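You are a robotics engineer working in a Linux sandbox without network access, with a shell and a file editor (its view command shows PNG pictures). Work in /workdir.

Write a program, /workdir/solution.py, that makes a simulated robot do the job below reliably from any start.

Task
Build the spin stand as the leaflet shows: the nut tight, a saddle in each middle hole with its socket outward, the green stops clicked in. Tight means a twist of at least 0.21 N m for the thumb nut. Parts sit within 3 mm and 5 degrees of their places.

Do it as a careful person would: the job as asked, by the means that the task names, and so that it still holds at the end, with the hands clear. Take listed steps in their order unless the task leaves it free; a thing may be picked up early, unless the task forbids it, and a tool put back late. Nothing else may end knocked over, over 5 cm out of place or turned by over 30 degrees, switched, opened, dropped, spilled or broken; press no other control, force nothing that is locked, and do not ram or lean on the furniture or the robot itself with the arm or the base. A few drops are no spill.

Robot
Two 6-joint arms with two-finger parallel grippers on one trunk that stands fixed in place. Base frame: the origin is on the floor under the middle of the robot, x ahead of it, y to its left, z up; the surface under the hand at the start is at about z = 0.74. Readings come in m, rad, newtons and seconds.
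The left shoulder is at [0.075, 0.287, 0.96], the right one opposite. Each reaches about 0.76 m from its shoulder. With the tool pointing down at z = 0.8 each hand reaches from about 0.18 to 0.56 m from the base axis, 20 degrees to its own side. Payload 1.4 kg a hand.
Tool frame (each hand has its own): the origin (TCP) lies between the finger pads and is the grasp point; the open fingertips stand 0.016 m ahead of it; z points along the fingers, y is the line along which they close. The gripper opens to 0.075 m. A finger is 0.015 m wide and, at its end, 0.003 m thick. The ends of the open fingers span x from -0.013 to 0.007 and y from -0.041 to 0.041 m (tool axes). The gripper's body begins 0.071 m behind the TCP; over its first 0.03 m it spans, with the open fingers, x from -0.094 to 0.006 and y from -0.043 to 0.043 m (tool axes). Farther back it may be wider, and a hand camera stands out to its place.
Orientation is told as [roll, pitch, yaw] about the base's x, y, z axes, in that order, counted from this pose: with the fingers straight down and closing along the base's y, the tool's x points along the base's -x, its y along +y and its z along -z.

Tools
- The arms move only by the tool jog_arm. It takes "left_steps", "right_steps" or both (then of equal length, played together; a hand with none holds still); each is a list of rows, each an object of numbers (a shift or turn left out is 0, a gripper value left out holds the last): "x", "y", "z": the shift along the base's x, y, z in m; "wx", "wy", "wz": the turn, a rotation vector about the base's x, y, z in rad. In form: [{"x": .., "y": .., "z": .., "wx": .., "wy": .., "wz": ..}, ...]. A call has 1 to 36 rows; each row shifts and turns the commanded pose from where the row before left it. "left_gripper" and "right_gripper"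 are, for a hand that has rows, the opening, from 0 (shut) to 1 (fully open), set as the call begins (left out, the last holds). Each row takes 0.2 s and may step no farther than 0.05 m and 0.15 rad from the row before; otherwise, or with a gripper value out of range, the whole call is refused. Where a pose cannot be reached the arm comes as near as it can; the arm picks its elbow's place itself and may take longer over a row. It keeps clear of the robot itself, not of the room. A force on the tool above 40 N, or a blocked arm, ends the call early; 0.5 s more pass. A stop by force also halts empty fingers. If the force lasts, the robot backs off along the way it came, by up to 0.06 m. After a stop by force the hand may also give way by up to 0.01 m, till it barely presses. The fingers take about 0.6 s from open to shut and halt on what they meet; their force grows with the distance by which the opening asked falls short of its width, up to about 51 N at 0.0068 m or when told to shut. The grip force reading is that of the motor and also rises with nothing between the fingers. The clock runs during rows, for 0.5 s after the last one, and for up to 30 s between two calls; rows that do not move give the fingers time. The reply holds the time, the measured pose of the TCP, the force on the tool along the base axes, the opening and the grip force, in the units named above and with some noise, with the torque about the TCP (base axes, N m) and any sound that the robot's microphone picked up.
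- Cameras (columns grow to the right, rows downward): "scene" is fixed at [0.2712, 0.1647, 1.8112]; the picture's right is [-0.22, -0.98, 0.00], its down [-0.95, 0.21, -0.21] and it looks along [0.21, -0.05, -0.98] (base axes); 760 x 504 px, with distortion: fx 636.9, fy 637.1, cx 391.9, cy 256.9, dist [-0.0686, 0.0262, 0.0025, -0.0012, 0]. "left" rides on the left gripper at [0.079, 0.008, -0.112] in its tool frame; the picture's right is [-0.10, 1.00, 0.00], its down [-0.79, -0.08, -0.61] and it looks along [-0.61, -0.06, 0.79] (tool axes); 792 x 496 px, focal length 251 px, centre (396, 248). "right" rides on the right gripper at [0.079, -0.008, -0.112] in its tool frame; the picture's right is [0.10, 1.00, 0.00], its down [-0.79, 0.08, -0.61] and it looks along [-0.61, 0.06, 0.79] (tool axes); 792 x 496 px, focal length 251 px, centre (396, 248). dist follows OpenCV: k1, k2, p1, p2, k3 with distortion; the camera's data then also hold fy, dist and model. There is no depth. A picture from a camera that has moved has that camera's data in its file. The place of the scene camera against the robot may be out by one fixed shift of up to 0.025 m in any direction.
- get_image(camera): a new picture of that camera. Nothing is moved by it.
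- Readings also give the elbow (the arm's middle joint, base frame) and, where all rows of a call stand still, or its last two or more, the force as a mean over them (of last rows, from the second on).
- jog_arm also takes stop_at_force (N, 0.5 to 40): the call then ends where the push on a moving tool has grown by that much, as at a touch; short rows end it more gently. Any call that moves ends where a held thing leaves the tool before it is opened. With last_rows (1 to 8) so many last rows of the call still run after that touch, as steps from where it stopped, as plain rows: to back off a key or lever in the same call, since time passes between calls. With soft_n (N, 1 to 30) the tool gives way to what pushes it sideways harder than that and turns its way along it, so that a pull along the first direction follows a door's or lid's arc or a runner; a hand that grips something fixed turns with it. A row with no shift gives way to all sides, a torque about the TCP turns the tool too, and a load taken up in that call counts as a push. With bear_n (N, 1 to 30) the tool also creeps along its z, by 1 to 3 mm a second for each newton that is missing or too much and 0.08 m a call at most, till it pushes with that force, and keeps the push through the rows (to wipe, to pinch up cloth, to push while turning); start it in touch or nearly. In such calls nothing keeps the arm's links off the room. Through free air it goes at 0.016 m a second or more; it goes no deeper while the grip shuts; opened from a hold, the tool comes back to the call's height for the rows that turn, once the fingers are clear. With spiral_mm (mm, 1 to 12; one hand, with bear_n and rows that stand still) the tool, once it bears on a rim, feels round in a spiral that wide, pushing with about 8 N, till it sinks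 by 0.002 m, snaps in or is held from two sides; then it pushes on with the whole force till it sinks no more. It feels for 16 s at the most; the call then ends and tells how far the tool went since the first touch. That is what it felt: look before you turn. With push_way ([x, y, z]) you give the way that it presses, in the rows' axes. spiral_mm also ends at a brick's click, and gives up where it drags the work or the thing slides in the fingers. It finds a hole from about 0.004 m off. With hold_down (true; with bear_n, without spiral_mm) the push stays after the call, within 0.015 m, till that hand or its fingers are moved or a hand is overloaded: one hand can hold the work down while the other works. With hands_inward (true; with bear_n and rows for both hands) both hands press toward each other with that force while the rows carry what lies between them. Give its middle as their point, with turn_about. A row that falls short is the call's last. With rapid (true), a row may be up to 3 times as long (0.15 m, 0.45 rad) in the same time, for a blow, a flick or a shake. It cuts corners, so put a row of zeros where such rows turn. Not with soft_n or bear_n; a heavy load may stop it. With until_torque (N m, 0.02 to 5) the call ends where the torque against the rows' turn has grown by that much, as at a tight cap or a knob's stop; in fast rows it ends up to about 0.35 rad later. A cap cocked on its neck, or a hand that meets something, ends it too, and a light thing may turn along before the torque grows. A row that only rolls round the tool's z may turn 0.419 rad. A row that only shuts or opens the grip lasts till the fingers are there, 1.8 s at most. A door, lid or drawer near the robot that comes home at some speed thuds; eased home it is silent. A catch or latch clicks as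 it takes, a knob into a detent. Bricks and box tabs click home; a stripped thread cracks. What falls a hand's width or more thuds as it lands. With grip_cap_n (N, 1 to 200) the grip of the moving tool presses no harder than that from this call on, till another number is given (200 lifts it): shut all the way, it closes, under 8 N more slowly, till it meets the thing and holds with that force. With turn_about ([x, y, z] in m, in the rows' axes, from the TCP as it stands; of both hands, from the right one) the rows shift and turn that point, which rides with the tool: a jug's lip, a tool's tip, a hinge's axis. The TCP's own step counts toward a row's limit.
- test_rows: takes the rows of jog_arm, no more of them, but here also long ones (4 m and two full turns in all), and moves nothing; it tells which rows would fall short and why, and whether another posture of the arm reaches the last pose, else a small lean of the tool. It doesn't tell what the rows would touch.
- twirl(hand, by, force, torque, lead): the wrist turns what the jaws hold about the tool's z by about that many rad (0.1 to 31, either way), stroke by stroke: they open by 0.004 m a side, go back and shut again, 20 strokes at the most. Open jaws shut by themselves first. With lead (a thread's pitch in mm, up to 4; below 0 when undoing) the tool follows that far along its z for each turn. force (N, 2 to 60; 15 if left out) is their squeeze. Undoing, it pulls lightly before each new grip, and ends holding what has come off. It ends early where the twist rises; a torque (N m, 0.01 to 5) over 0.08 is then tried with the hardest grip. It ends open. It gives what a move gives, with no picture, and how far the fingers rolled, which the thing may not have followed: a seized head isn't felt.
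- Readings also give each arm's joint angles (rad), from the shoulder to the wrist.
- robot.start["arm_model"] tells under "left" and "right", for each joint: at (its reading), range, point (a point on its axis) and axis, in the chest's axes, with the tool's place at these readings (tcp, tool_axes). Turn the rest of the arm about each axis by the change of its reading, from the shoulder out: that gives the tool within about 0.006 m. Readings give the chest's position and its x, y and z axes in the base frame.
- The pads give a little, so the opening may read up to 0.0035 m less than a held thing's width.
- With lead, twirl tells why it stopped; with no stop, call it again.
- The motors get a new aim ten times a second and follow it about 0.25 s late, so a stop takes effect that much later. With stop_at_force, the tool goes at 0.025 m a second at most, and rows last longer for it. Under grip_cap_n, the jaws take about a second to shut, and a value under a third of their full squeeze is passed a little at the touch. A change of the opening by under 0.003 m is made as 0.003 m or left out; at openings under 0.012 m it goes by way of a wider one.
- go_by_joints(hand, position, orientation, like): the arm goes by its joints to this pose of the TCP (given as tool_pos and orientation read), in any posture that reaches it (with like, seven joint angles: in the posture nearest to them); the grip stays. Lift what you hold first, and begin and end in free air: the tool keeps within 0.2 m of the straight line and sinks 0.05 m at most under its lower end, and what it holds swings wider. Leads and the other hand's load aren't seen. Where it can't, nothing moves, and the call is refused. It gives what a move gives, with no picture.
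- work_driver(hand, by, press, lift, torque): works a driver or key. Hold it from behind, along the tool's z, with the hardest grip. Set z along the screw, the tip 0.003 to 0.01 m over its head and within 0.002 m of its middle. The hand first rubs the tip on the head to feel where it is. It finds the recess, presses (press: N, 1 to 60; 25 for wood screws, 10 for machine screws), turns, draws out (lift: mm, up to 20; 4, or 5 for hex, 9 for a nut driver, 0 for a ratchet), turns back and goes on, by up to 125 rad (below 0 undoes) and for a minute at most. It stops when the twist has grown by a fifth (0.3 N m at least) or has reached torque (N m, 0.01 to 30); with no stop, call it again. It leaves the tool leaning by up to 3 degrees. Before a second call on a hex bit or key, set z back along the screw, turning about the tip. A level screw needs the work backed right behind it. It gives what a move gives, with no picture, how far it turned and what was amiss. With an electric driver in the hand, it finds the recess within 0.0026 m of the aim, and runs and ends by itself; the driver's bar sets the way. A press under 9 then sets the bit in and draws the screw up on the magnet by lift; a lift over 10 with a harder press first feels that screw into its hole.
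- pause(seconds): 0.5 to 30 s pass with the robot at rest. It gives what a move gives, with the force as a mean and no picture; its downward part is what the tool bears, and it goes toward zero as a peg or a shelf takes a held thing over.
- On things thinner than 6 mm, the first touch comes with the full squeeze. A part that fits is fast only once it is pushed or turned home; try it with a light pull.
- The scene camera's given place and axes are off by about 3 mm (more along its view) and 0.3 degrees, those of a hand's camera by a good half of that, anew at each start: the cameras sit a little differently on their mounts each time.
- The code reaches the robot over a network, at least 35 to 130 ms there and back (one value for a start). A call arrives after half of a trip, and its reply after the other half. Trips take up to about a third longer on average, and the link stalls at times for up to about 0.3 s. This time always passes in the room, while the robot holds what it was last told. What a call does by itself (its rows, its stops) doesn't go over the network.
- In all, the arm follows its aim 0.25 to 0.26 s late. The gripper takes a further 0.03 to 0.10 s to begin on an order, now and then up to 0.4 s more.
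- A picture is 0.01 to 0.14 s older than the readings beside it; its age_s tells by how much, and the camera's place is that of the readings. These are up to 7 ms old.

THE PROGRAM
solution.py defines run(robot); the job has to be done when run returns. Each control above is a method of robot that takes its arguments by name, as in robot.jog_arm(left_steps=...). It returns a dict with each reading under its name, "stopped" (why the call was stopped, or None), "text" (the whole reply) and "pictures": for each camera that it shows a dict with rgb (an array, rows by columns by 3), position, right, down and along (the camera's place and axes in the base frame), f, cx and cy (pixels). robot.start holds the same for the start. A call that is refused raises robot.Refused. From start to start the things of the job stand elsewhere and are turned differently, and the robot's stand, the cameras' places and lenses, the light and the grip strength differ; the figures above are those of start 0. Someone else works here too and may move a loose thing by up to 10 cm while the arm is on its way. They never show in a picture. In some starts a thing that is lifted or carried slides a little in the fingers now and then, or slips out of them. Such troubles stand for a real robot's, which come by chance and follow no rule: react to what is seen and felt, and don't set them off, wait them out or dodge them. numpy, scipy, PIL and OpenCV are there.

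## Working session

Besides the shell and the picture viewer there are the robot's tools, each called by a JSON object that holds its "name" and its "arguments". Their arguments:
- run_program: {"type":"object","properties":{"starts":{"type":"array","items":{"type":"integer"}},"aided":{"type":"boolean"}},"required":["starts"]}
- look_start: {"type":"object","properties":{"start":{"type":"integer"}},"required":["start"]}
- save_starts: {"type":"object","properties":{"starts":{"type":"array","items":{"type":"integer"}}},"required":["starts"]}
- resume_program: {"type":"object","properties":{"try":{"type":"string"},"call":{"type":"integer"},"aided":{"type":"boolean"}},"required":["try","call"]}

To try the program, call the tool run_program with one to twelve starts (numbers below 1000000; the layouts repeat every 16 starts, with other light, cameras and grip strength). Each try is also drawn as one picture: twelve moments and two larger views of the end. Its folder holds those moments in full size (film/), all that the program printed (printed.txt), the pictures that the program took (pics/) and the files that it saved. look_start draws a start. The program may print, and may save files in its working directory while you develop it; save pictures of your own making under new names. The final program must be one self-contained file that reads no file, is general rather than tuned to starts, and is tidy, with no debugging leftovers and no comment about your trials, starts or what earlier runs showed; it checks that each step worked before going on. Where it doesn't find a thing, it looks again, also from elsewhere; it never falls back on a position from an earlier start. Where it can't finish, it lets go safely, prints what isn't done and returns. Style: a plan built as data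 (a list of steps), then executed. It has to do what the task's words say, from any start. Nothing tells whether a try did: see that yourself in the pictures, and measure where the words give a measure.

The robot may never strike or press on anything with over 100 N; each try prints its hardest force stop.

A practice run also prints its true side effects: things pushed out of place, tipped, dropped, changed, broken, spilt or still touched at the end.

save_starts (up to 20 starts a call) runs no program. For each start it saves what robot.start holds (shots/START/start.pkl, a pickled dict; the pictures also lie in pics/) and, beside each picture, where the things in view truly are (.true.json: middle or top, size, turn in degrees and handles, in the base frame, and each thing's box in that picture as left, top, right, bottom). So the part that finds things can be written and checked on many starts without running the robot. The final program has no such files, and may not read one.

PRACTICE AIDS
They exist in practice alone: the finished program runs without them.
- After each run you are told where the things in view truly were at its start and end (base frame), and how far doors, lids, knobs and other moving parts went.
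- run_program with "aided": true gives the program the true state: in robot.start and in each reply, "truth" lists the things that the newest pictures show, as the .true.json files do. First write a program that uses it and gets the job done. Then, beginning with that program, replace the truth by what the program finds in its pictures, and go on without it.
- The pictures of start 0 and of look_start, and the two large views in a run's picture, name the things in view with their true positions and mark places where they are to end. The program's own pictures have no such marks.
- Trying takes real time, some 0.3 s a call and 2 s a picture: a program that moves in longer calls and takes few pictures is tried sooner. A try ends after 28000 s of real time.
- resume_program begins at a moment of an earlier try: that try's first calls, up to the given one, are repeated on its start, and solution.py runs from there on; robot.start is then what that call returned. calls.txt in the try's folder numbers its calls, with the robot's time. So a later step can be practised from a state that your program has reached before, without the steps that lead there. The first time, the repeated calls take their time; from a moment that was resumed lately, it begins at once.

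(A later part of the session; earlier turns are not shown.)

```bash
cd /workdir; cat src/f_parts.py src/g_fitting.py src/g_search.py
```

```text
# ---------------------------------------------------------------- the gripper (tool frame, mm)

PAD = np.array([1.0, 0, 9.5]) * MM
FINGER_END = [(7.2, 0, 13.2), (7.2, 2.15, 13.2), (5.7, 0, 14.7), (5.7, 2, 14.7), (-3.3, 0, 14.7), (-3.3, 2, 14.7),
              (-7.7, 0, 12.4), (-7.7, 2, 12.4)]
FINGER_WAIST = [(7.2, 0.7, -13.1), (7.2, 6.9, -13.1), (-29.3, 0.7, -13.1), (-29.3, 3.7, -13.1)]
FINGER_ROOT = [(7.2, 24.35, -55), (7.2, 3, -55), (-42.5, 1.9, -29.4), (-42.5, 5, -29.4), (-64.5, 3, -55),
               (-64.5, 10, -55)]


def gripper_shape(opening):
    """The gripper as its own camera sees it; only the fingers' outer edges are fitted."""
    fingers = [Solid((np.array(piece + FINGER_WAIST) * MM + Y * opening / 2) * (1, side, 1), "black")
               for piece in (FINGER_END, FINGER_ROOT) for side in (-1, 1)]
    wide = opening / 2 / MM + 26
    shape = Shape(fingers + [box(None, (-92, 9), (-wide, wide), (-72, -54)), box(None, (-94, 6), (-46, 46), (-102, -70)),
                             Solid(np.vstack([circle(32, z, 8, (-44, 0)) for z in (-150, -100)]))])
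    x, y, z = shape.edges[:, :2].mean(1).T / MM
    keep = (z > -50) & (x > -45) & ~((x > 6) & (z < 8) & (np.abs(y) - opening / 2 / MM < 2.8))
    shape.edges, shape.ranges = shape.edges[keep], shape.ranges[keep]
    return shape


def gripper_bulk(opening):
    """The gripper with its camera and wrist, as the other hand's obstacle."""
    return Shape(gripper_shape(opening).solids + [box(None, (-20, 104), (-24, 24), (-138, -100)),
                                                  box(None, (-88, 0), (-44, 44), (-250, -140))])


def finger_balls():
    """Balls (x, y, z, radius) that cover a finger, with more to spare away from its end."""
    balls = [(x, y, z, 0) for x, z in ((7, 14.5), (5.5, 16), (1, 16), (-3.3, 16), (-8, 13.5)) for y in (0, 2.8)]
    for z, count in ((9, 4), (4, 5), (-2, 6), (-9, 6), (-17, 6), (-27, 6), (-38, 6), (-50, 6)):
        back = np.interp(z, (-55, 13), (-65, -8))
        radius = np.interp(z, (-55, -13, 13), (9, 4, 1.5))
        for x in np.linspace(7.5 - radius / 2, back + radius / 2, count):
            balls.append((x, radius, z, radius))
            if z < -20 and x > -20:
                balls.append((x, np.interp(z, (-55, -13), (18, 4)), z, radius))
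    return np.array(balls)


FINGER_BALLS = finger_balls()
BODY_BALLS = np.array([(x, y, -80, 23) for x in (-78, -54, -30, -5) for y in (-30, -10, 10, 30)]
                      + [(-44, 0, z, 40) for z in (-110, -140, -170)] + [(10, 0, -122, 12), (35, 0, -122, 12),
                                                                        (60, 0, -122, 12), (86, -6, -121, 21),
                                                                        (86, 6, -121, 21)])
SLIDE_BALLS = np.array([(x, 16, -64, 16) for x in (-82, -62, -42, -22, -2)])


def gripper_balls(opening, chosen=slice(None)):
    """Middles and radii of the balls that cover the gripper, at one or several openings."""
    moving = np.vstack([FINGER_BALLS, SLIDE_BALLS])
    balls = np.vstack([moving, moving * (1, -1, 1, 1), BODY_BALLS]) * MM
    ways = np.repeat([Y / 2, -Y / 2, 0 * Y], [len(moving), len(moving), len(BODY_BALLS)], 0)
    return balls[chosen, :3] + np.multiply.outer(opening, ways[chosen]), balls[chosen, 3]


# ---------------------------------------------------------------- the parts

NO_SLACK = (0.3 * MM, 0.002)


@dataclass(eq=False)
class Kind:
    """A kind of part.

    poses: how it may lie over a point of the table; yaws: the turns that look different;
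    twin: a pose of nearly the same outline; slack: its freedom in height and tilt as it lies.
    """
    name: str
    colour: str
    shape: Shape
    count: int = 1
    poses: tuple = (np.eye(4),)
    yaws: tuple = (0.0,)
    twin: np.ndarray = None
    slack: tuple = NO_SLACK

    @property
    def round(self):
        return len(self.yaws) == 1 and self.twin is None


def washer(colour, radius, top, bore, bottom=0.0, sides=32):
    return Shape([lathe(colour, (radius, bottom), (radius, top), sides=sides)], [hole(colour, bore, top)])


def hub_shape():
    arc = [(27.8 * np.cos(angle), 27.8 * np.sin(angle)) for angle in np.linspace(24.8, 65.2, 5) * DEG]
    lug = np.array([(x, y, z) for x, y in arc + [(11.65, 11.65)] for z in (50, 56.2)]
                   + [(max(x, 13.25), max(y, 13.25), 57.8) for x, y in arc + [(0, 0)]]) * MM
    return Shape([lathe("red", (17.6, 0), (17.6, 44)), lathe("red", (27.8, 44), (27.8, 50)),
                  lathe("steel", (3.9, 50), (3.9, 76), (2.9, 77), sides=16)]
                 + [Solid(lug * (x, y, 1), "red") for x in (-1, 1) for y in (-1, 1)])


def arm_shape(colour, bridge):
    """An arm whose notch leaves a bridge between these heights."""
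    return Shape([box(colour, (11.7 * end, 150 * end), (-11, 11), (0, 10)) for end in (-1, 1)]
                 + [box(colour, (-11.7, 11.7), (-11, 11), bridge)],
                 [hole(colour, 4.2, bridge[1])]
                 + [hole(colour, 3.7, 10, (x * end, 0)) for x in (70, 100, 130) for end in (-1, 1)])


POSTS = tuple(itertools.product((25, 95), (-125, -195)))


def jig_shape():
    """The tray, the rack and the arms' rests, which are screwed down round the base."""
    solids = [box("wood", (5, 115), (-215, -105), (0, 8)), box("wood", (-57, 127), (-280, -244), (0, 12))]
    solids += [Solid(np.vstack([circle(radius, z, 8, post) for z in heights]))
               for post in POSTS for radius, heights in ((12, (8, 18)), (4, (18, 23)))]
    for side in (-1, 1):
        solids.append(box("wood", (162, 178), (59 * side, 277 * side), (0, 4)))
        solids += [box("wood", (150, 190), (y * side - 6, y * side + 6), (0, 12)) for y in (53, 283)]
    return Shape(solids)


def raised(height):
    return pose(Z * height * MM)


def steps_of(degrees, span):
    return tuple(np.arange(0, span, degrees) * DEG)


HALF_TURN = flat_pose((0, 0, 0), np.pi)
ON_TRAY = (raised(18), raised(0))
ON_RESTS = dict(poses=(raised(10), raised(0)), yaws=steps_of(3, 180), slack=(4 * MM, 0.04))
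SADDLE_LEG = 9.5

BASE = Kind("base", "blue", Shape([
    lathe("blue", (73.5, 0), (74.66, 2.55), (74.66, 14.5), (73.06, 16.1), (30, 19), sides=64),
    lathe("blue", (30, 19), (20, 28)), lathe("blue", (20, 28), (20, 30)), lathe("steel", (6, 30), (6, 82.5), (4.4, 84.1), sides=20)]))
JIG = Kind("jig", "wood", jig_shape())
LEAFLET = Kind("leaflet", "white", Shape([
    Solid(np.array([(x + thick, y, z) for x, z in ((0, 3), (160, 266)) for y in (-210, 210) for thick in (0, 2)]) * MM, "white"),
    Solid(np.array([(x, y, z) for x, z in ((3, 0), (3, 3), (210, 0), (163, 262)) for y in (-208, 208)]) * MM)]),
    yaws=tuple(np.arange(-30, 31, 4) * DEG), slack=(1 * MM, 0.01))
RING = Kind("bearing ring", "steel", washer("steel", 17.6, 4.5, 6.4), 2, ON_TRAY)
CAGE = Kind("ball cage", "brass", Shape([lathe("brass", (18.1, 2), (18.1, 4)), lathe(None, (13, 0), (13, 2), sides=8)],
                                        [hole("brass", 6.4, 4)]), 1, ON_TRAY)
DISC = Kind("clamp disc", "white", washer("white", 20, 3.8, 4.2), 1, ON_TRAY)
HUB = Kind("red hub", "red", hub_shape(), twin=flat_pose((0, 0, 0), 45 * DEG))
SILVER_ARM = Kind("silver arm", "steel", arm_shape("steel", (0, 5)), **ON_RESTS)
BLACK_ARM = Kind("black arm", "black", arm_shape("black", (5, 10)), **ON_RESTS)
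NUT = Kind("thumb nut", "black", washer("black", 15.5, 12.5, 4.1))
SADDLE = Kind("saddle", "yellow", Shape(
    [box("yellow", (-21.85, 21.85), (-15.9, 15.9), (SADDLE_LEG, 18.7))]
    + [box("yellow", (-21.85, 21.85), (11.7 * side, 15.9 * side), (0, SADDLE_LEG)) for side in (-1, 1)],
    [hole("yellow", 3.9, 18.7, (13, 0))]), 4, yaws=steps_of(10, 180), twin=HALF_TURN)
PEG = Kind("green stop", "green", Shape([lathe("green", (7.9, 8.2), (7.9, 29.3), sides=20),
                                         lathe("steel", (2.2, 0), (3.55, 1.4), (3.55, 8.2), sides=16)]), 4,
           (pose((-18.75 * MM, 0, 7.9 * MM), turn(Y * np.pi / 2)),), steps_of(15, 180),
           pose((0, 0, 37.5 * MM), turn(Y * np.pi)))
PARTS = (HUB, SILVER_ARM, BLACK_ARM, SADDLE, PEG, DISC, RING, CAGE, NUT)


@dataclass(eq=False)
class Thing:
    kind: Kind
    frame: np.ndarray
    mounted: bool = False
    detours: float = 0.0

    @property
    def place(self):
        return self.frame[:3, 3]

    @property
    def middle(self):
        return carry(self.frame, self.kind.shape.middle)


# ---------------------------------------------------------------- fitting a shape to pictures

def likeness(rgb, table_tone, ranges, lenient=False):
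    """From 0 to 1: how well colours lie in their ranges. A lenient test allows for deep shade."""
    red, green, blue = np.moveaxis(np.log(rgb + 6), -1, 0)
    limits, total = (ranges + table_tone[:, None]).astype(np.float32), 0
    hue = 0.07 + 0.12 * np.clip(np.float32(table_tone[2] - 0.4) - green, 0, 1) if lenient else 0.05
    for index, (tone, width) in enumerate(((red - green, hue), (blue - green, hue), (green, 0.5 if lenient else 0.25))):
        total = total + ((tone - np.clip(tone, limits[..., index, 0], limits[..., index, 1])) / width) ** 2
    return np.exp(-0.5 * total)


def hidden_by(shapes, eye, points):
    """Which points one of the (shape, frame) pairs hides from an eye."""
    rays, result = unit(points - eye), np.zeros(len(points), bool)
    for shape, frame in shapes:
        way = carry(frame, shape.middle) - eye
        if (way @ way - (rays @ way) ** 2 < shape.radius ** 2).any():
            result |= shape.blocks(frame, eye, points)
    return result


class Outline:
    """Points on a shape's visible edges in one view, and how edge-like the picture is across them."""
    STEP = 0.5

    def __init__(self, view, shape, frame, others, spacing):
        eye = carry(inverse(frame), view.place)
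        start, end, first, second = shape.edges.transpose(1, 0, 2)
        fronts = [((eye - start) * normal).sum(-1) > 0 for normal in (first, second)]
        rim = fronts[0] != fronts[1]
        usable = rim | (fronts[0] & ((first * second).sum(-1) < 0.85))
        corners = carry(frame, shape.edges[:, :2])
        usable &= view.shows(view.pixels(corners)).any(-1) & ((corners - view.place) @ view.pose[:3, 2] > 0.03).all(-1)
        spans = length(np.diff(view.pixels(corners), axis=1)[:, 0]) * usable
        ends = np.cumsum(spans)
        marks = np.arange(0.5 * spacing, ends[-1], max(spacing, ends[-1] / 500))
        edge = np.searchsorted(ends, marks)
        part = (ends[edge] - marks) / spans[edge]
        along, outward = (end - start)[edge], unit(first + second)[edge]
        local = start[edge] + part[:, None] * along
        across = unit(np.cross(local - eye, along))
        across *= np.sign((across * outward).sum(-1) + 1e-9)[:, None]
        points, lifted = carry(frame, local), carry(frame, local + 0.3 * MM * outward)
        seen = view.shows(view.pixels(points))
        seen[seen] = ~hidden_by([(shape, frame), *others], view.place, lifted[seen])
        self.view, self.edge, self.part, self.local = view, edge[seen], part[seen], local[seen]
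        self.rim, self.ranges = rim[self.edge], shape.ranges[self.edge]
        self.pixels = view.pixels(points[seen])
        tangent = unit(view.pixels(carry(frame, self.local + 1e-4 * unit(along[seen]))) - self.pixels)
        self.normals = tangent[:, ::-1] * (1, -1)
        aside = view.pixels(carry(frame, self.local + 1e-4 * across[seen])) - self.pixels
        self.normals *= np.sign((self.normals * aside).sum(-1))[:, None]

    def __len__(self):
        return len(self.local)

    def offsets(self, frame):
        """How far the points move outward if the shape stands at frame, and the derivatives."""
        points = carry(frame, self.local)
        by_point = np.einsum("ni,nij->nj", self.normals * self.view.focal, projection(self.view.pose, points)[1])
        return (((self.view.pixels(points) - self.pixels) * self.normals).sum(-1),
                by_step(by_point[:, None], points - frame[:3, 3])[:, 0])

    def scan(self, reach):
        """Samples the picture across the points, up to reach pixels either way."""
        self.half = int(reach / self.STEP)
        across = np.arange(-self.half - 5, self.half + 6)[:, None] * self.STEP * self.normals[:, None]
        sideways = (self.normals[:, ::-1] * (1, -1))[:, None]
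        lines = [(self.pixels[:, None] + across + aside * sideways).astype(np.float32) for aside in (-1, 0, 1)]
        colours = sum(cv2.remap(self.view.rgb, line, None, cv2.INTER_LINEAR, borderMode=cv2.BORDER_REPLICATE)
                      .astype(np.float32) for line in lines) / 3
        colours = (colours[:, :-2] + 2 * colours[:, 1:-1] + colours[:, 2:]) / 4
        self.jump = length(colours[:, 5:-3] - colours[:, 3:-5])
        level = length(colours[:, 4:-4]) + 60
        inner = likeness(colours[:, :-8], self.view.table_tone, self.ranges[:, None], True)
        outer = likeness(colours[:, 8:], self.view.table_tone, self.ranges[:, None])
        strength = 1 - np.exp(-(self.jump / level / 0.06) ** 2)
        peaks = (self.jump >= np.roll(self.jump, 1, 1)) & (self.jump > np.roll(self.jump, -1, 1))
        peaks[:, [0, -1]] = False
        self.answer = (peaks * strength * (0.1 + 0.9 * inner) * self.view.shows(lines[1][:, 5:-5])
                       * np.where(self.rim[:, None], 1 - 0.6 * outer, 0.6 * outer)).astype(np.float32)

    def score(self, offsets, width):
        """The summed answers for columns of offsets, with the answers widened."""
        kernel = np.exp(-0.5 * (np.arange(-12, 13) / 4.0) ** 2)
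        wide = self.answer.copy()
        for shift in range(1, int(3 * width / self.STEP) + 1):
            fade = np.interp(shift * self.STEP / width, np.arange(13) / 4.0, kernel[12:])
            wide[:, shift:] = np.maximum(wide[:, shift:], fade * self.answer[:, :-shift])
            wide[:, :-shift] = np.maximum(wide[:, :-shift], fade * self.answer[:, shift:])
        index = np.rint(offsets / self.STEP).astype(int) + self.half
        inside = (index >= 0) & (index <= 2 * self.half)
        return (np.take_along_axis(wide, np.clip(index, 0, 2 * self.half), 1) * inside).sum(0)

    def nearest(self, offsets, width):
        """For each point the likeliest edge near its offset: where it lies and how sure it is."""
        grid = np.arange(-self.half, self.half + 1) * self.STEP
        rated = self.answer / (1 + ((grid - offsets[:, None]) / width) ** 2) ** 2
        rows, best = np.arange(len(self)), np.clip(rated.argmax(1), 1, 2 * self.half - 1)
        before, top, after = (self.jump[rows, best + shift] for shift in (-1, 0, 1))
        fine = np.clip(0.5 * (after - before) / np.maximum(2 * top - before - after, 1e-6), -0.5, 0.5)
        return grid[best] + fine * self.STEP, rated[rows, best]


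@dataclass
class Fit:
    frame: np.ndarray
    quality: float = 0.0
    points: int = 0


def fit_shape(views, shape, frame, doubt, others=()):
    """The pose near frame at which a shape's edges fit the views best; doubt is frame's covariance.

    A seventh unknown lets all outlines swell a little, as blur and contrast make them do.
    """
    values, vectors = np.linalg.eigh(doubt)
    root = np.c_[vectors * np.sqrt(np.maximum(values, 0)), np.zeros(6)]
    state, result = np.zeros(7), Fit(frame)
    draws = np.random.default_rng(0).standard_normal((7, 1200))
    draws[:, 0] = draws[6] = 0
    for scope in (1.0, 0.35, 0.0):
        now = nudged(frame, root @ state)
        outlines = [line for line in (Outline(view, shape, now, others, 2.5) for view in views) if len(line) > 3]
        if not outlines:
            return Fit(frame)
        scores = -1.5 * ((state[:, None] + scope * draws) ** 2).sum(0)
        for line in outlines:
            slope = line.offsets(now)[1] @ root * scope
            swing = np.percentile(length(slope), 80)
            line.scan(np.clip(3 + 2.5 * swing, 4, 40))
            line.width = np.clip(0.25 * swing, 0.8, 3.0)
            scores += line.score(slope @ draws, line.width) if scope else 0
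        state = state + scope * draws[:, scores.argmax()]
        for widen in (2.0, 1.5, 1.0, 1.0):
            normal, pull, support = np.eye(7), -state, 0.0
            for line in outlines:
                offsets, slope = line.offsets(nudged(frame, root @ state))
                slope = slope @ root
                slope[:, 6] = 0.25 * line.rim
                offsets = offsets + slope[:, 6] * state[6]
                found, weight = line.nearest(offsets, widen * line.width * 1.3)
                normal = normal + slope.T @ (slope * weight[:, None]) / line.width ** 2
                pull = pull + slope.T @ (weight * (found - offsets)) / line.width ** 2
                support += np.minimum(weight / np.where(line.rim, 0.6, 0.4), 1).sum()
            state = state + np.linalg.solve(normal, pull)
        count = sum(map(len, outlines))
        result = Fit(nudged(frame, root @ state), support / count, count)
    return result


# ---------------------------------------------------------------- finding things on the table

GOOD_FIT = 0.3
CELL = 2 * MM
CORNER = np.array([0.19, -0.76])
CELLS = (340, 760)


def colour_map(views, colour, height):
    """Seen from above, how much the plane at this height has a colour, over all the views."""
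    grid = np.stack(np.meshgrid(*(np.arange(1.5, count, 4) for count in CELLS), indexing="ij"), -1) * CELL + CORNER
    points = np.concatenate([grid, np.full(grid.shape[:2] + (1,), height)], -1)
    total, weights = np.zeros((2,) + CELLS, np.float32)
    for view in views:
        rays = points - view.place
        sharpness = (-rays[..., 2] * view.focal[0] / length(rays) ** 2 / 1000) ** 2 * (rays @ view.pose[:3, 2] > 0.04)
        pixels = cv2.resize(view.pixels(points).astype(np.float32), CELLS[::-1])
        weight = cv2.resize(sharpness.astype(np.float32), CELLS[::-1]) * cv2.remap(
            (view.hidden == 0).astype(np.uint8), pixels, None, cv2.INTER_NEAREST)
        seen = weight > 0.01
        rgb = cv2.remap(view.rgb, pixels, None, cv2.INTER_LINEAR)[seen].astype(np.float32)
        total[seen] += weight[seen] * likeness(rgb, view.table_tone, np.array(COLOURS[colour]))
        weights += weight
    return total / (weights + 0.03)


def stencil(outlines):
    """Weights that add up what lies within convex outlines and take off what lies round them."""
    half = int(max(np.abs(outline).max() for outline in outlines) / CELL) + 6
    inside = np.zeros((2 * half + 1, 2 * half + 1), np.uint8)
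    for outline in outlines:
        corners = np.rint((outline[:, ::-1] / CELL + half) * 16).astype(np.int32)
        cv2.fillConvexPoly(inside, cv2.convexHull(corners), 1, shift=4)
    near, far = (cv2.dilate(inside, cv2.getStructuringElement(cv2.MORPH_ELLIPSE, (size, size))) for size in (3, 11))
    return (inside / inside.sum() - (far - near) / (far - near).sum()).astype(np.float32)


def likely_frames(views, kind, lying):
    """Poses at which patches of the kind's colour and footprint lie, with their scores."""
    pieces = [carry(lying, solid.corners) for solid in kind.shape.solids if solid.colour == kind.colour]
    height = np.max([piece[:, 2].max() - min(0.3 * np.ptp(piece[:, 2]), 8 * MM) for piece in pieces])
    if kind is LEAFLET:
        pieces, height = [np.minimum(pieces[0], (0.03, 1, 0))], 0
    colours = colour_map(views, kind.colour, TABLE + height)
    best, yaws = np.zeros((2,) + CELLS, np.float32)
    for yaw in kind.yaws:
        weights = stencil([carry(flat_pose((0, 0, 0), yaw), piece)[:, :2] for piece in pieces])
        score = cv2.filter2D(colours, -1, weights, borderType=cv2.BORDER_REPLICATE)
        yaws[score > best], best = yaw, np.maximum(best, score)
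    peaks = np.argwhere((best >= cv2.dilate(best, np.ones((13, 13), np.uint8))) & (best > 0.08))
    return [(best[tuple(peak)], flat_pose(np.r_[peak * CELL + CORNER, TABLE], yaws[tuple(peak)]) @ lying)
            for peak in peaks]


def best_views(views, shape, frame, count=3):
    """The views that show most of a shape, and largest."""
    points = carry(frame, shape.edges[::max(1, len(shape.edges) // 40), 0])

    def worth(view):
        ahead = (points - view.place) @ view.pose[:3, 2] > 0.03
        return (view.shows(view.pixels(points)) * ahead * view.focal[0] / length(points - view.place)).mean()

    return sorted(views, key=worth, reverse=True)[:count]


def lying_doubt(kind, frame, shift, spin, slack=NO_SLACK):
    """The covariance of a thing that may have slid and turned on the table about its middle."""
    return spread((shift, shift, slack[0]), (NO_SLACK[1], slack[1], 0 if kind.round else spin),
                  frame[:3, :3] @ kind.shape.middle, turn(yaw_of(frame) * Z))


def fit_lying(views, kind, frame, others, shift, spin, favour=1.0, slack=NO_SLACK):
    """The fit of a thing that lies near frame, or near the twin of that pose if that is better by favour."""
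    starts = [frame] + ([frame @ kind.twin] if kind.twin is not None else [])
    fits = [fit_shape(views, kind.shape, start, lying_doubt(kind, start, shift, spin, slack), others) for start in starts]
    return fits[-1] if fits[-1].quality > favour * fits[0].quality else fits[0]


def overlap(kind, frame, others):
    """Whether a thing at frame would lie inside one of the others, or just under it."""
    points = carry(frame, kind.shape.inside(kind.colour)) + np.multiply.outer((0, 6 * MM, 12 * MM), Z)[:, None]
    return any((shape.distance(where, points) < 0).any(0).mean() > 0.3 for shape, where in others)


def find_jig(views, base):
    """The jig, which stands round the base, turned to where the wood is."""
    frames = flat_pose(base[:3, 3], np.array(steps_of(2, 360)))
    cells = (carry(frames, JIG.shape.inside("wood"))[..., :2] - CORNER) / CELL
    wood = cv2.remap(colour_map(views, "wood", TABLE + 8 * MM), cells[..., ::-1].astype(np.float32), None, cv2.INTER_LINEAR)
    frame = frames[wood.sum(-1).argmax()]
    return fit_shape(best_views(views, JIG.shape, frame, 4), JIG.shape, frame, spread((MM, MM, 0.2 * MM), (0, 0, 0.03)))


def search(views, kind, count, others, hints=()):
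    """Up to count things of a kind that aren't among the others, which are (shape, frame) pairs.

    hints are poses to be tried besides those that the colours suggest.
    """
    guesses = [guess for lying in kind.poses for guess in likely_frames(views, kind, lying) if not overlap(kind, guess[1], others)]
    guesses = sorted(guesses, key=lambda guess: -guess[0])[:(count + 2) * len(kind.poses)]
    guesses = [guess for guess in guesses if guess[0] > 0.3 * guesses[0][0]]
    fits = []
    for score, frame in guesses + [(None, frame) for frame in hints if not overlap(kind, frame, others)]:
        chosen, favour = best_views(views, kind.shape, frame, 4), 1.0 if score else 1.15
        spin = 0.2 if len(kind.yaws) == 1 else kind.yaws[1] - kind.yaws[0]
        slack = kind.slack if kind is LEAFLET or frame[2, 3] > TABLE + 2 * MM else NO_SLACK
        fit = fit_lying(chosen, kind, frame, others, 25 * MM if kind is LEAFLET else 3 * MM, spin, favour, slack)
        fit = fit_lying(chosen, kind, fit.frame, others, 1.5 * MM, spin / 2, favour, np.divide(slack, 2))
        fits.append((fit.quality * favour * min(score or 1, 0.5) ** 0.3 * (1.05 if slack is NO_SLACK else 1), fit))
    found = []
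    for _, fit in sorted(fits, key=lambda pair: -pair[0]):
        taken = others + [(kind.shape, old.frame) for old in found]
        if fit.quality > GOOD_FIT and len(found) < count and not overlap(kind, fit.frame, taken):
            found.append(fit)
    return found
```

```bash
cd /workdir; cat src/a_geometry.py src/b_kinematics.py src/c_views.py dev/harness.py
```

```text
"""Builds the spin stand of the leaflet with two soft arms and their hand cameras.

The arms' readings are some degrees off, so every hand picture is placed on a map of the
table's speckles. Parts are found by fitting models of their edges, also while they are held.
"""
import collections
import contextlib
import copy
import itertools
from dataclasses import dataclass

import cv2
import numpy as np
from scipy.spatial import ConvexHull, cKDTree
from scipy.spatial.transform import Rotation

MM = 0.001
DEG = np.pi / 180
TABLE = 0.74
X, Y, Z = np.eye(3)


class Trouble(Exception):
    """A step did not work."""


class Surprise(Trouble):
    """A thing is in sight, but doesn't lie as a plan took it to."""


# ---------------------------------------------------------------- poses (4 x 4 matrices)

def turn(vector):
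    """Rotation matrices of rotation vectors."""
    return Rotation.from_rotvec(vector).as_matrix()


def turn_vector(matrix):
    return Rotation.from_matrix(matrix).as_rotvec()


def pose(place=(0, 0, 0), axes=np.eye(3)):
    place, axes = np.asarray(place, float), np.asarray(axes, float)
    result = np.zeros(np.broadcast_shapes(place.shape[:-1], axes.shape[:-2]) + (4, 4))
    result[..., :3, :3], result[..., :3, 3], result[..., 3, 3] = axes, place, 1
    return result


def flat_pose(place, yaw):
    return pose(place, turn(np.multiply.outer(yaw, Z)))


def inverse(frame):
    axes = np.swapaxes(frame[..., :3, :3], -1, -2)
    return pose(-(axes @ frame[..., :3, 3:])[..., 0], axes)


def carry(frame, points):
    """Points given in a frame, told in its parent's axes."""
    return np.asarray(points) @ np.swapaxes(frame[..., :3, :3], -1, -2) + (
        frame[:3, 3] if frame.ndim == 2 else frame[..., None, :3, 3])


def nudged(frame, step):
    """The frame shifted by step[:3] and turned about its origin by step[3:], in outer axes."""
    step = np.asarray(step, float)
    return pose(frame[..., :3, 3] + step[..., :3], turn(step[..., 3:]) @ frame[..., :3, :3])


def shifted(frame, shift):
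    return pose(frame[..., :3, 3] + shift, frame[..., :3, :3])


def step_between(start, end):
    """The step that nudges one frame onto another."""
    spin = turn_vector(end[..., :3, :3] @ np.swapaxes(start[..., :3, :3], -1, -2))
    return np.concatenate([end[..., :3, 3] - start[..., :3, 3], spin], -1)


def cross_matrix(vector):
    return np.cross(np.eye(3), np.asarray(vector)[..., None, :])


def length(vector):
    return np.linalg.norm(vector, axis=-1)


def unit(vector):
    return vector / np.maximum(length(vector), 1e-12)[..., None]


def wrap(angle, period=2 * np.pi):
    return (angle + period / 2) % period - period / 2


def yaw_of(frame):
    return np.arctan2(frame[..., 1, 0], frame[..., 0, 0])


def spread(shift, spin, lever=(0, 0, 0), axes=np.eye(3)):
    """Covariance of a step from standard deviations along axes; it turns about the lever's end."""
    root = np.kron(np.eye(2), axes) * np.r_[np.broadcast_to(shift, 3), np.broadcast_to(spin, 3)]
    root[:3] += cross_matrix(lever) @ root[3:]
    return root @ root.T


# ---------------------------------------------------------------- the arms' links
# Joint angles are counted from the pose with the upper arm upright, the forearm ahead and the
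# tool straight down, about the axes below, alike for both arms.

JOINT_AXES = np.array([Z, Y, Y, Y, X, Z])
LINKS = np.array([[0.02, 0, 0], [0, 0, 0.264], [0.245, 0, 0.06], [0, 0, -0.074], [0, 0, 0],
                  [-0.044, 0, -0.1663]])
JOINT_RANGE = np.array([[-2.0, 2.0], [-1.0, 2.0], [-1.12, 1.45], [-2.6, -0.04], [-1.53, 1.53],
                        [-2.05, 2.05]])
ROOM_WEIGHTS = np.array([1, 1, 0.45, 1.5, 1, 1])
STRAIGHT = np.arctan2(LINKS[2, 0], LINKS[2, 2])
CAMERA_ON_WRIST = np.array([-0.13, 0, -0.045])
SHOULDER = {"left": np.array([0.06, 0.3, 0.96]), "right": np.array([0.06, -0.3, 0.96])}
TOOL_DOWN = np.diag([-1.0, 1, -1])


def link_frames(side, joints):
    """The places and the axes of the six joints, and the tool's pose."""
    joints = np.asarray(joints)
    place = np.broadcast_to(SHOULDER[side], joints.shape[:-1] + (3,))
    axes, places, directions = np.eye(3), [], []
    for index, (axis, link) in enumerate(zip(JOINT_AXES, LINKS)):
        axes = axes @ turn(np.multiply.outer(joints[..., index], axis))
        places.append(place)
        directions.append(axes @ axis)
        place = place + axes @ link
    return np.stack(places, -2), np.stack(directions, -2), pose(place, axes @ TOOL_DOWN)


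def forward(side, joints):
    return link_frames(side, joints)[2]


def jacobian(side, joints, point=None):
    """How the joints shift a point that rides on the tool, and turn the tool."""
    places, directions, tool = link_frames(side, joints)
    point = tool[:3, 3] if point is None else point
    return np.vstack([np.cross(directions, point - places).T, directions.T])


def solve_joints(side, tool):
    """Joint angles for tool poses. A pose out of reach gives an elbow beyond its range."""
    axes = tool[..., :3, :3] @ TOOL_DOWN
    wrist = tool[..., :3, 3] - axes @ LINKS[5] - SHOULDER[side]
    swing = np.arctan2(wrist[..., 1], wrist[..., 0])
    cos, sin = np.cos(swing)[..., None], np.sin(swing)[..., None]
    ahead, aside = cos * axes[..., 0, :] + sin * axes[..., 1, :], cos * axes[..., 1, :] - sin * axes[..., 0, :]
    pitch = np.arctan2(ahead[..., 2], axes[..., 2, 2])
    roll = -np.arcsin(np.clip(aside[..., 2], -1, 1))
    spin = np.arctan2(aside[..., 0], aside[..., 1])
    out = length(wrist[..., :2]) - LINKS[0, 0] - LINKS[3, 2] * np.sin(pitch)
    up = wrist[..., 2] - LINKS[3, 2] * np.cos(pitch)
    upper, fore = length(LINKS[1]), length(LINKS[2])
    cosine = (out ** 2 + up ** 2 - upper ** 2 - fore ** 2) / (2 * upper * fore)
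    bend = np.arccos(np.clip(cosine, -1, 1))
    lift = np.arctan2(out, up) - np.arctan2(fore * np.sin(bend), upper + fore * np.cos(bend))
    elbow = bend - STRAIGHT
    return np.stack([swing, lift, elbow - np.maximum(cosine - 1, 0), pitch - lift - elbow, roll, spin], -1)


def joint_room(joints):
    """How far the joints may turn till one's range ends or the camera comes near the forearm."""
    pitch, roll, spin = np.moveaxis(joints[..., 3:], -1, 0)
    x, y = CAMERA_ON_WRIST[0] * np.cos(spin), CAMERA_ON_WRIST[0] * np.sin(spin)
    y, z = y * np.cos(roll) - CAMERA_ON_WRIST[2] * np.sin(roll), y * np.sin(roll) + CAMERA_ON_WRIST[2] * np.cos(roll)
    z = z + LINKS[3, 2]
    camera = np.stack([x * np.cos(pitch) + z * np.sin(pitch), y, z * np.cos(pitch) - x * np.sin(pitch)], -1)
    nearest = np.clip(camera @ LINKS[2] / (LINKS[2] @ LINKS[2]), -1, 0)[..., None] * LINKS[2]
    return np.min([(np.minimum(joints - JOINT_RANGE[:, 0], JOINT_RANGE[:, 1] - joints) * ROOM_WEIGHTS).min(-1) - 0.02,
                   (length(camera - nearest) - 0.055) / 0.12], 0)


def within_range(side, joints):
    """Joint angles kept off their ends. The tool leans outward, about its TCP, where the wrist is at its end."""
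    low, high = JOINT_RANGE[:, 0] + (0.02, 0.02, 0.06, 0.02, 0.02, 0.02), JOINT_RANGE[:, 1] - 0.02
    tool = forward(side, joints)
    for _ in range(4):
        excess = np.maximum(joints[..., 3:4] - high[3], 0)
        if excess.any():
            tool = pose(tool[..., :3, 3], turn(-0.8 * excess * link_frames(side, joints)[1][..., 3, :]) @ tool[..., :3, :3])
            joints = solve_joints(side, tool)
    lack = np.maximum(low[2] - np.maximum(joints[..., 2:3], -STRAIGHT), 0)
    return np.clip(joints - lack * (0, 0.49, 0, 0.51, 0, 0), low, high)


def tool_axes(yaw, lean=0.0, roll=0.0):
    """The tool heading along yaw, its fingers leaning that way by lean and sideways by roll."""
    return (turn(np.multiply.outer(yaw, Z)) @ turn(np.multiply.outer(roll, X))
            @ turn(np.multiply.outer(-lean, Y)) @ TOOL_DOWN)


def way_up(tool):
    """The steepest way up along the fingers' faces."""
    return unit(Z - tool[2, 1] * tool[:3, 1])


def read_tool(reply, side):
    axes = Rotation.from_euler("xyz", reply[side + "_orientation"]).as_matrix() @ TOOL_DOWN
    return pose(reply[side + "_tool_pos"], axes)


# ---------------------------------------------------------------- pictures

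class View:
    """A picture with its camera. pose starts as the told one and is put right later."""

    def __init__(self, picture, side=None):
        self.rgb, self.side = picture["rgb"], side
        self.focal = np.array([picture["f"], picture.get("fy", picture["f"])])
        self.centre = np.array([picture["cx"], picture["cy"]]) - 0.5
        self.lens = picture.get("dist")
        axes = np.array([picture["right"], picture["down"], picture["along"]]).T
        self.told = self.pose = pose(picture["position"], Rotation.from_matrix(axes).as_matrix())
        self.size = np.array(self.rgb.shape[1::-1])
        self.hidden = np.zeros(self.rgb.shape[:2], np.uint8)

    @property
    def place(self):
        return self.pose[:3, 3]

    def unmasked(self):
        view = copy.copy(self)
        view.hidden = np.zeros_like(self.hidden)
        return view

    def distort(self, slopes):
        if self.lens is None:
            return slopes
        k1, k2, p1, p2, k3 = self.lens
        x, y = slopes[..., 0], slopes[..., 1]
        r = x * x + y * y
        grow = 1 + r * (k1 + r * (k2 + r * k3))
        return np.stack([x * grow + 2 * p1 * x * y + p2 * (r + 2 * x * x),
                         y * grow + p1 * (r + 2 * y * y) + 2 * p2 * x * y], -1)

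    def pixels(self, points):
        local = (np.asarray(points) - self.place) @ self.pose[:3, :3]
        slopes = local[..., :2] / np.maximum(local[..., 2:], 1e-3)
        return self.distort(slopes) * self.focal + self.centre

    def slopes(self, pixels):
        slopes = seen = (np.asarray(pixels) - self.centre) / self.focal
        for _ in range(0 if self.lens is None else 5):
            slopes = slopes + seen - self.distort(slopes)
        return slopes

    def on_level(self, pixels, height=TABLE):
        return meet_level(self.pose, self.slopes(pixels), height)[0]

    def shows(self, pixels, border=2):
        """Whether pixels lie in the picture and aren't behind the camera's own gripper."""
        inside = ((pixels >= border) & (pixels < self.size - 1 - border)).all(-1)
        spot = np.clip(pixels + 0.5, 0, self.size - 1).astype(int)
        return inside & (self.hidden[spot[..., 1], spot[..., 0]] == 0)

    def tones(self, blur):
        """Logarithms of red over green, of blue over green, and of green."""
        logs = cv2.log(cv2.GaussianBlur(self.rgb.astype(np.float32), (0, 0), blur) + 6)
        return logs[..., 0] - logs[..., 1], logs[..., 2] - logs[..., 1], logs[..., 1].copy()


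def meet_level(camera, slopes, height=TABLE):
    """Where a camera's rays meet a level plane, and at which depth."""
    axes = camera[..., None, :3, :] if camera.ndim > 2 else camera[:3]
    rays = axes[..., 0] * slopes[..., :1] + axes[..., 1] * slopes[..., 1:] + axes[..., 2]
    depth = (height - axes[..., 2, 3]) / np.minimum(rays[..., 2], -1e-3)
    return axes[..., 3] + rays * depth[..., None], depth


def projection(camera, points):
    """Slopes of points, their derivatives by the points, and their depths."""
    local = (points - camera[:3, 3]) @ camera[:3, :3]
    depth = np.maximum(local[:, 2], 1e-3)
    slopes = local[:, :2] / depth[:, None]
    by_point = (camera[:3, :2].T - slopes[..., None] * camera[:3, 2]) / depth[:, None, None]
    return slopes, by_point, local[:, 2]


def by_step(by_point, levers):
    """Derivatives by a step of the frame that carries the points at these levers."""
    return np.concatenate([by_point, -by_point @ cross_matrix(levers)], -1)


def over_table(points):
    return (points[..., 0] > 0.19) & (points[..., 0] < 0.9) & (np.abs(points[..., 1]) < 0.78)


def masked_blur(values, weights, width):
    return cv2.GaussianBlur(values * weights, (0, 0), width) / (cv2.GaussianBlur(weights, (0, 0), width) + 1e-6)


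def find_speckles(view):
    """The table's blue, violet and green speckles: pixels and their uncertainty.

    Also notes the table's tone in the view, against which colours are judged.
    """
    tones = view.tones(1.0 if view.side else 0.8)
    coarse = [tone[2::4, 2::4] for tone in tones]
    grid = np.stack(np.meshgrid(np.arange(2, view.size[0], 4), np.arange(2, view.size[1], 4)), -1)
    likely = over_table(view.on_level(grid)) & (coarse[0] > 0) & (coarse[1] < -0.1) & (coarse[2] > 3.6)
    if likely.sum() < 200:
        view.table_tone = np.array([0.15, -0.3, 4.9])
        return np.zeros((0, 2)), np.zeros(0)
    middle = np.array([np.median(tone[likely]) for tone in coarse])
    for _ in range(3):
        away = np.hypot(coarse[0] - middle[0], coarse[1] - middle[1])
        close = likely & (away <= max(0.1, away[likely].min()))
        middle = np.array([coarse[0][close].mean(), coarse[1][close].mean(), np.median(coarse[2][close])])
    view.table_tone = middle
    bare = ((away < 0.13) & (coarse[2] > middle[2] - 1)).astype(np.float32)
    bare *= np.hypot(*(tone - masked_blur(tone, bare, 4) for tone in coarse[:2])) < 0.06

    def enlarge(values):
        return cv2.resize(values, tuple(view.size), interpolation=cv2.INTER_LINEAR)

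    red, blue, light = (tone - enlarge(masked_blur(small, bare, width))
                        for tone, small, width in zip(tones, coarse, (3, 3, 2)))
    noise = 1.48 * np.median(np.abs(blue[2::4, 2::4][bare > 0]))
    least = max(0.05, 4 * noise)
    foreign = (blue < -0.13) | (light < -0.75) | (light > 0.3) | (enlarge(cv2.GaussianBlur(bare, (0, 0), 3)) < 0.35)
    foreign = cv2.dilate(foreign.astype(np.uint8) | view.hidden, np.ones((5, 5), np.uint8))
    tint = np.maximum(np.maximum(blue + 0.3 * red, 0.7 * blue - 0.8 * red), 0)
    tint -= cv2.blur(cv2.morphologyEx(tint, cv2.MORPH_OPEN, np.ones((15, 15), np.uint8)), (7, 7))
    tops = cv2.dilate(tint, np.ones((9, 9), np.uint8))
    count, labels, boxes, _ = cv2.connectedComponentsWithStats(
        ((tint > 0.45 * tops) & (tops > least)).astype(np.uint8), connectivity=4)
    rows, columns = np.nonzero(labels)
    label, value = labels[rows, columns], tint[rows, columns]
    peak, top = np.zeros((2, count), np.float32)
    np.maximum.at(peak, label, value)
    np.maximum.at(top, label, tops[rows, columns])
    weight = np.maximum(value - 0.45 * peak[label], 0)

    def mean(values):
        return np.bincount(label, weight * values, count) / (np.bincount(label, weight, count) + 1e-9)

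    pixels = np.stack([mean(columns), mean(rows)], -1)
    radius = np.sqrt(np.maximum(mean(columns ** 2.0 + rows ** 2.0) - (pixels ** 2).sum(-1), 0))
    good = ((np.bincount(label, foreign[rows, columns], count) == 0) & (peak > 1.3 * least)
            & (peak >= 0.999 * top) & (boxes[:, 4] >= 4) & (boxes[:, 4] < 1200)
            & (boxes[:, :2] > 1).all(-1) & (boxes[:, :2] + boxes[:, 2:4] < view.size - 1).all(-1)
            & over_table(view.on_level(pixels)))
    return pixels[good], 0.35 + 0.1 * radius[good]


"""Development only: runs lib with tracing, checkpoints and resuming."""
import os,sys; sys.path.insert(0,'/workdir/dev')
from rec import *
import lib,traceback,functools,io,json
from lib import *
np.set_printoptions(precision=1,suppress=True,linewidth=200,floatmode='fixed')
KINDS={k.name:k for k in (BASE,JIG,LEAFLET)+PARTS}
class P(pickle.Pickler):
    def persistent_id(s,o):
        if isinstance(o,Kind): return ('k',o.name)
        if isinstance(o,Rec): return ('r',)
class U(pickle.Unpickler):
    robot=None
    def persistent_load(s,p): return KINDS[p[1]] if p[0]=='k' else s.robot
def save(B,name):
    for h in B.hands: h.reply=strip(h.reply)
    with open(name,'wb') as f: P(f).dump(B)
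def load(name,robot=None):
    u=U(open(name,'rb')); u.robot=robot; return u.load()
G={'depth':0,'rec':None,'out':None,'pics':0}
def say(*a):
    if G['out']: print(f"{G['rec'].n:4d}"+' '*G['depth'],*a,file=G['out'],flush=True)
def describe(T):
    z=T[:3,2]; y=T[:3,1]; yaw=np.arctan2(-y[0],y[1]); h=np.array([np.cos(yaw),np.sin(yaw),0])
    return f'{(T[:3,3]-TABLE*Z)*1e3} y{yaw/DEG:.0f} l{np.arctan2(z@h,-z[2])/DEG:.0f} r{np.arcsin(y[2])/DEG:.0f}'
def st(s): return f'{s[:3]*1e3}mm {s[3:]/DEG}deg'
def brief(a):
    if isinstance(a,Hand): return a.side
    if isinstance(a,Thing): return f'{a.kind.name}@{((a.place-TABLE*Z)*1e3).round().astype(int)}'
    if isinstance(a,Seat): return a.kind.name
    if isinstance(a,Move): return f'[{a.hand.side} {brief(a.thing)} {describe(a.tool)} open{a.opening*1e3:.0f} turn{a.turn/DEG:.0f} c{a.cost:.1f}]' if a.hand else '[none]'
    if isinstance(a,np.ndarray): return describe(a) if a.shape==(4,4) else st(a) if a.shape==(6,) else str(a*1e3) if a.shape==(3,) else f'arr{a.shape}'
    if isinstance(a,(float,np.floating)): return f'{a:.4g}'
    if isinstance(a,(bool,np.bool_,int,str)): return str(a)
    return '.'
def trace(cls,name,result=True):
    f=getattr(cls,name)
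    @functools.wraps(f)
    def g(s,*a,**k):
        say(name,*[brief(x) for x in a]); G['depth']+=1
        try:
            r=f(s,*a,**k)
            if result and r is not None: say('->',brief(r))
            return r
        except Trouble as e: say('TROUBLE',e); raise
        finally: G['depth']-=1
    setattr(cls,name,g)
def install():
    names={id(k.shape):k.name for k in KINDS.values()}
    f0=lib.fit_shape
    def fit(views,shape,frame,doubt,others=()):
        r=f0(views,shape,frame,doubt,others)
        if len(views)>1 and sys._getframe(2).f_code.co_name=='review_rotor': say(f'  fit review {names[id(shape)]} q{r.quality:.2f} n{r.points} d{st(step_between(frame,r.frame))}')
        if len(views)==1 and hasattr(views[0],'call') and id(shape) in names and not G.get('quiet'):
            who=sys._getframe(1).f_code.co_name
            say(f'  fit {who} {names[id(shape)]} q{r.quality:.2f} n{r.points} d{st(step_between(frame,r.frame))}')
            G['rec'].note(kind=names[id(shape)],call=views[0].call,start=frame,frame=r.frame,quality=r.quality,who=who,doubt=doubt)
        return r
    lib.fit_shape=fit
    l0=Observer.look
    def look(s,hand):
        v=l0(s,hand); v.call=G['rec'].n
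        say(f'look {hand.side} hits {v.hits}/{len(v.marks)} sd{np.sqrt(np.trace(v.doubt[:3,:3]))*1e3:.2f} tool {describe(v.tool)} vs model {(v.tool-hand.tool)[:3,3]*1e3}')
        G['rec'].note(view=v.call,pose=v.pose,tool=v.tool,tone=v.table_tone,opening=hand.opening,held=hand.held if hand.load else None,load=hand.load.kind.name if hand.load else None,
                      things=[(t.kind.name,t.frame,t.mounted) for t in s.world.things if t is not hand.load],side=hand.side)
        return v
    Observer.look=look
    p0=Hand.play
    def play(s,aims,opening=None,**k):
        try: return p0(s,aims,opening,**k)
        finally:
            say(f'  {sys._getframe(2).f_code.co_name}.{sys._getframe(1).f_code.co_name} {s.side[0]} rows{len(aims)} trail{(s.tool-s.aimed)[:3,3]*1e3} F{s.force} Tz{s.reply[s.side+"_torque"][2]:.2f} open{s.opening*1e3:.1f}',
                *[f'{k}={v}' for k,v in s.reply.items() if k in('stopped','heard') and v])
    Hand.play=play
    for cls in (Observer,Builder):
        for n,f in list(vars(cls).items()):
            if callable(f) and not n.startswith('_') and n not in QUIET: trace(cls,n)
    s0=lib.search
    def search(views,kind,count,others,hints=()):
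        r=s0(views,kind,count,others,hints); say('search',kind.name,count,*[f'{brief(Thing(kind,f.frame))} q{f.quality:.2f}' for f in r]); return r
    lib.search=search
QUIET=('fill','fit_mounted','look','in_front','fit_held','refit_held','refit_carrier','refit_lying','park','scene','find_loose_things')
def begin(robot,resume=None):
    rec=Rec(robot); G['rec']=rec; G['out']=open('trace.txt','w'); install()
    if resume: B=load(f'/workdir/runs/{resume[0]}/state_{resume[1]}.pkl',rec); rec.n=B.call
    else: B=Builder(rec)
    return B
def checkpoint(B,name):
    B.call=G['rec'].n; save(B,f'state_{name}.pkl'); say(f'=== state {name} at call {B.call} cpu {time.process_time():.0f}')
class Enough(BaseException): pass
def drive(B,first=0,last=99,troubles=99):
    """The plan with checkpoints; the first round begins at step first."""
    S={'first':first,'n':0}
    m0=Builder.mount
    def mount(s,seat): m0(s,seat); checkpoint(s,f'm{len(s.world.rotor)}')
    Builder.mount=mount
    def wrap_step(i,name,skill):
        def f(b,*a):
            if i<S['first']: return
            S['first']=0
            if i>last: raise Enough
            n=G['rec'].n; say('=== step',i,name)
            try: getattr(b,skill.__name__)(*a)
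            except Exception as e:
                if not isinstance(e,Trouble): say('ERROR',traceback.format_exc()[-900:])
                S['n']+=1; checkpoint(b,f't{S["n"]}')
                if S['n']>=troubles: print('stop at trouble',e); raise Enough
                raise
            if G['rec'].n>n and skill.__name__ in ('survey','make_room','tighten'): checkpoint(b,f'{skill.__name__}{S["n"]}')
        return f
    try: carry_out(B,[(name,wrap_step(i,name,skill),*a) for i,(name,skill,*a) in enumerate(PLAN)])
    except Enough: pass
def guarded(B,f):
    try: f()
    except Exception: say(traceback.format_exc()[-700:] if not isinstance(sys.exc_info()[1],Trouble) else ''); print(traceback.format_exc()[-200:]); checkpoint(B,'error')
```

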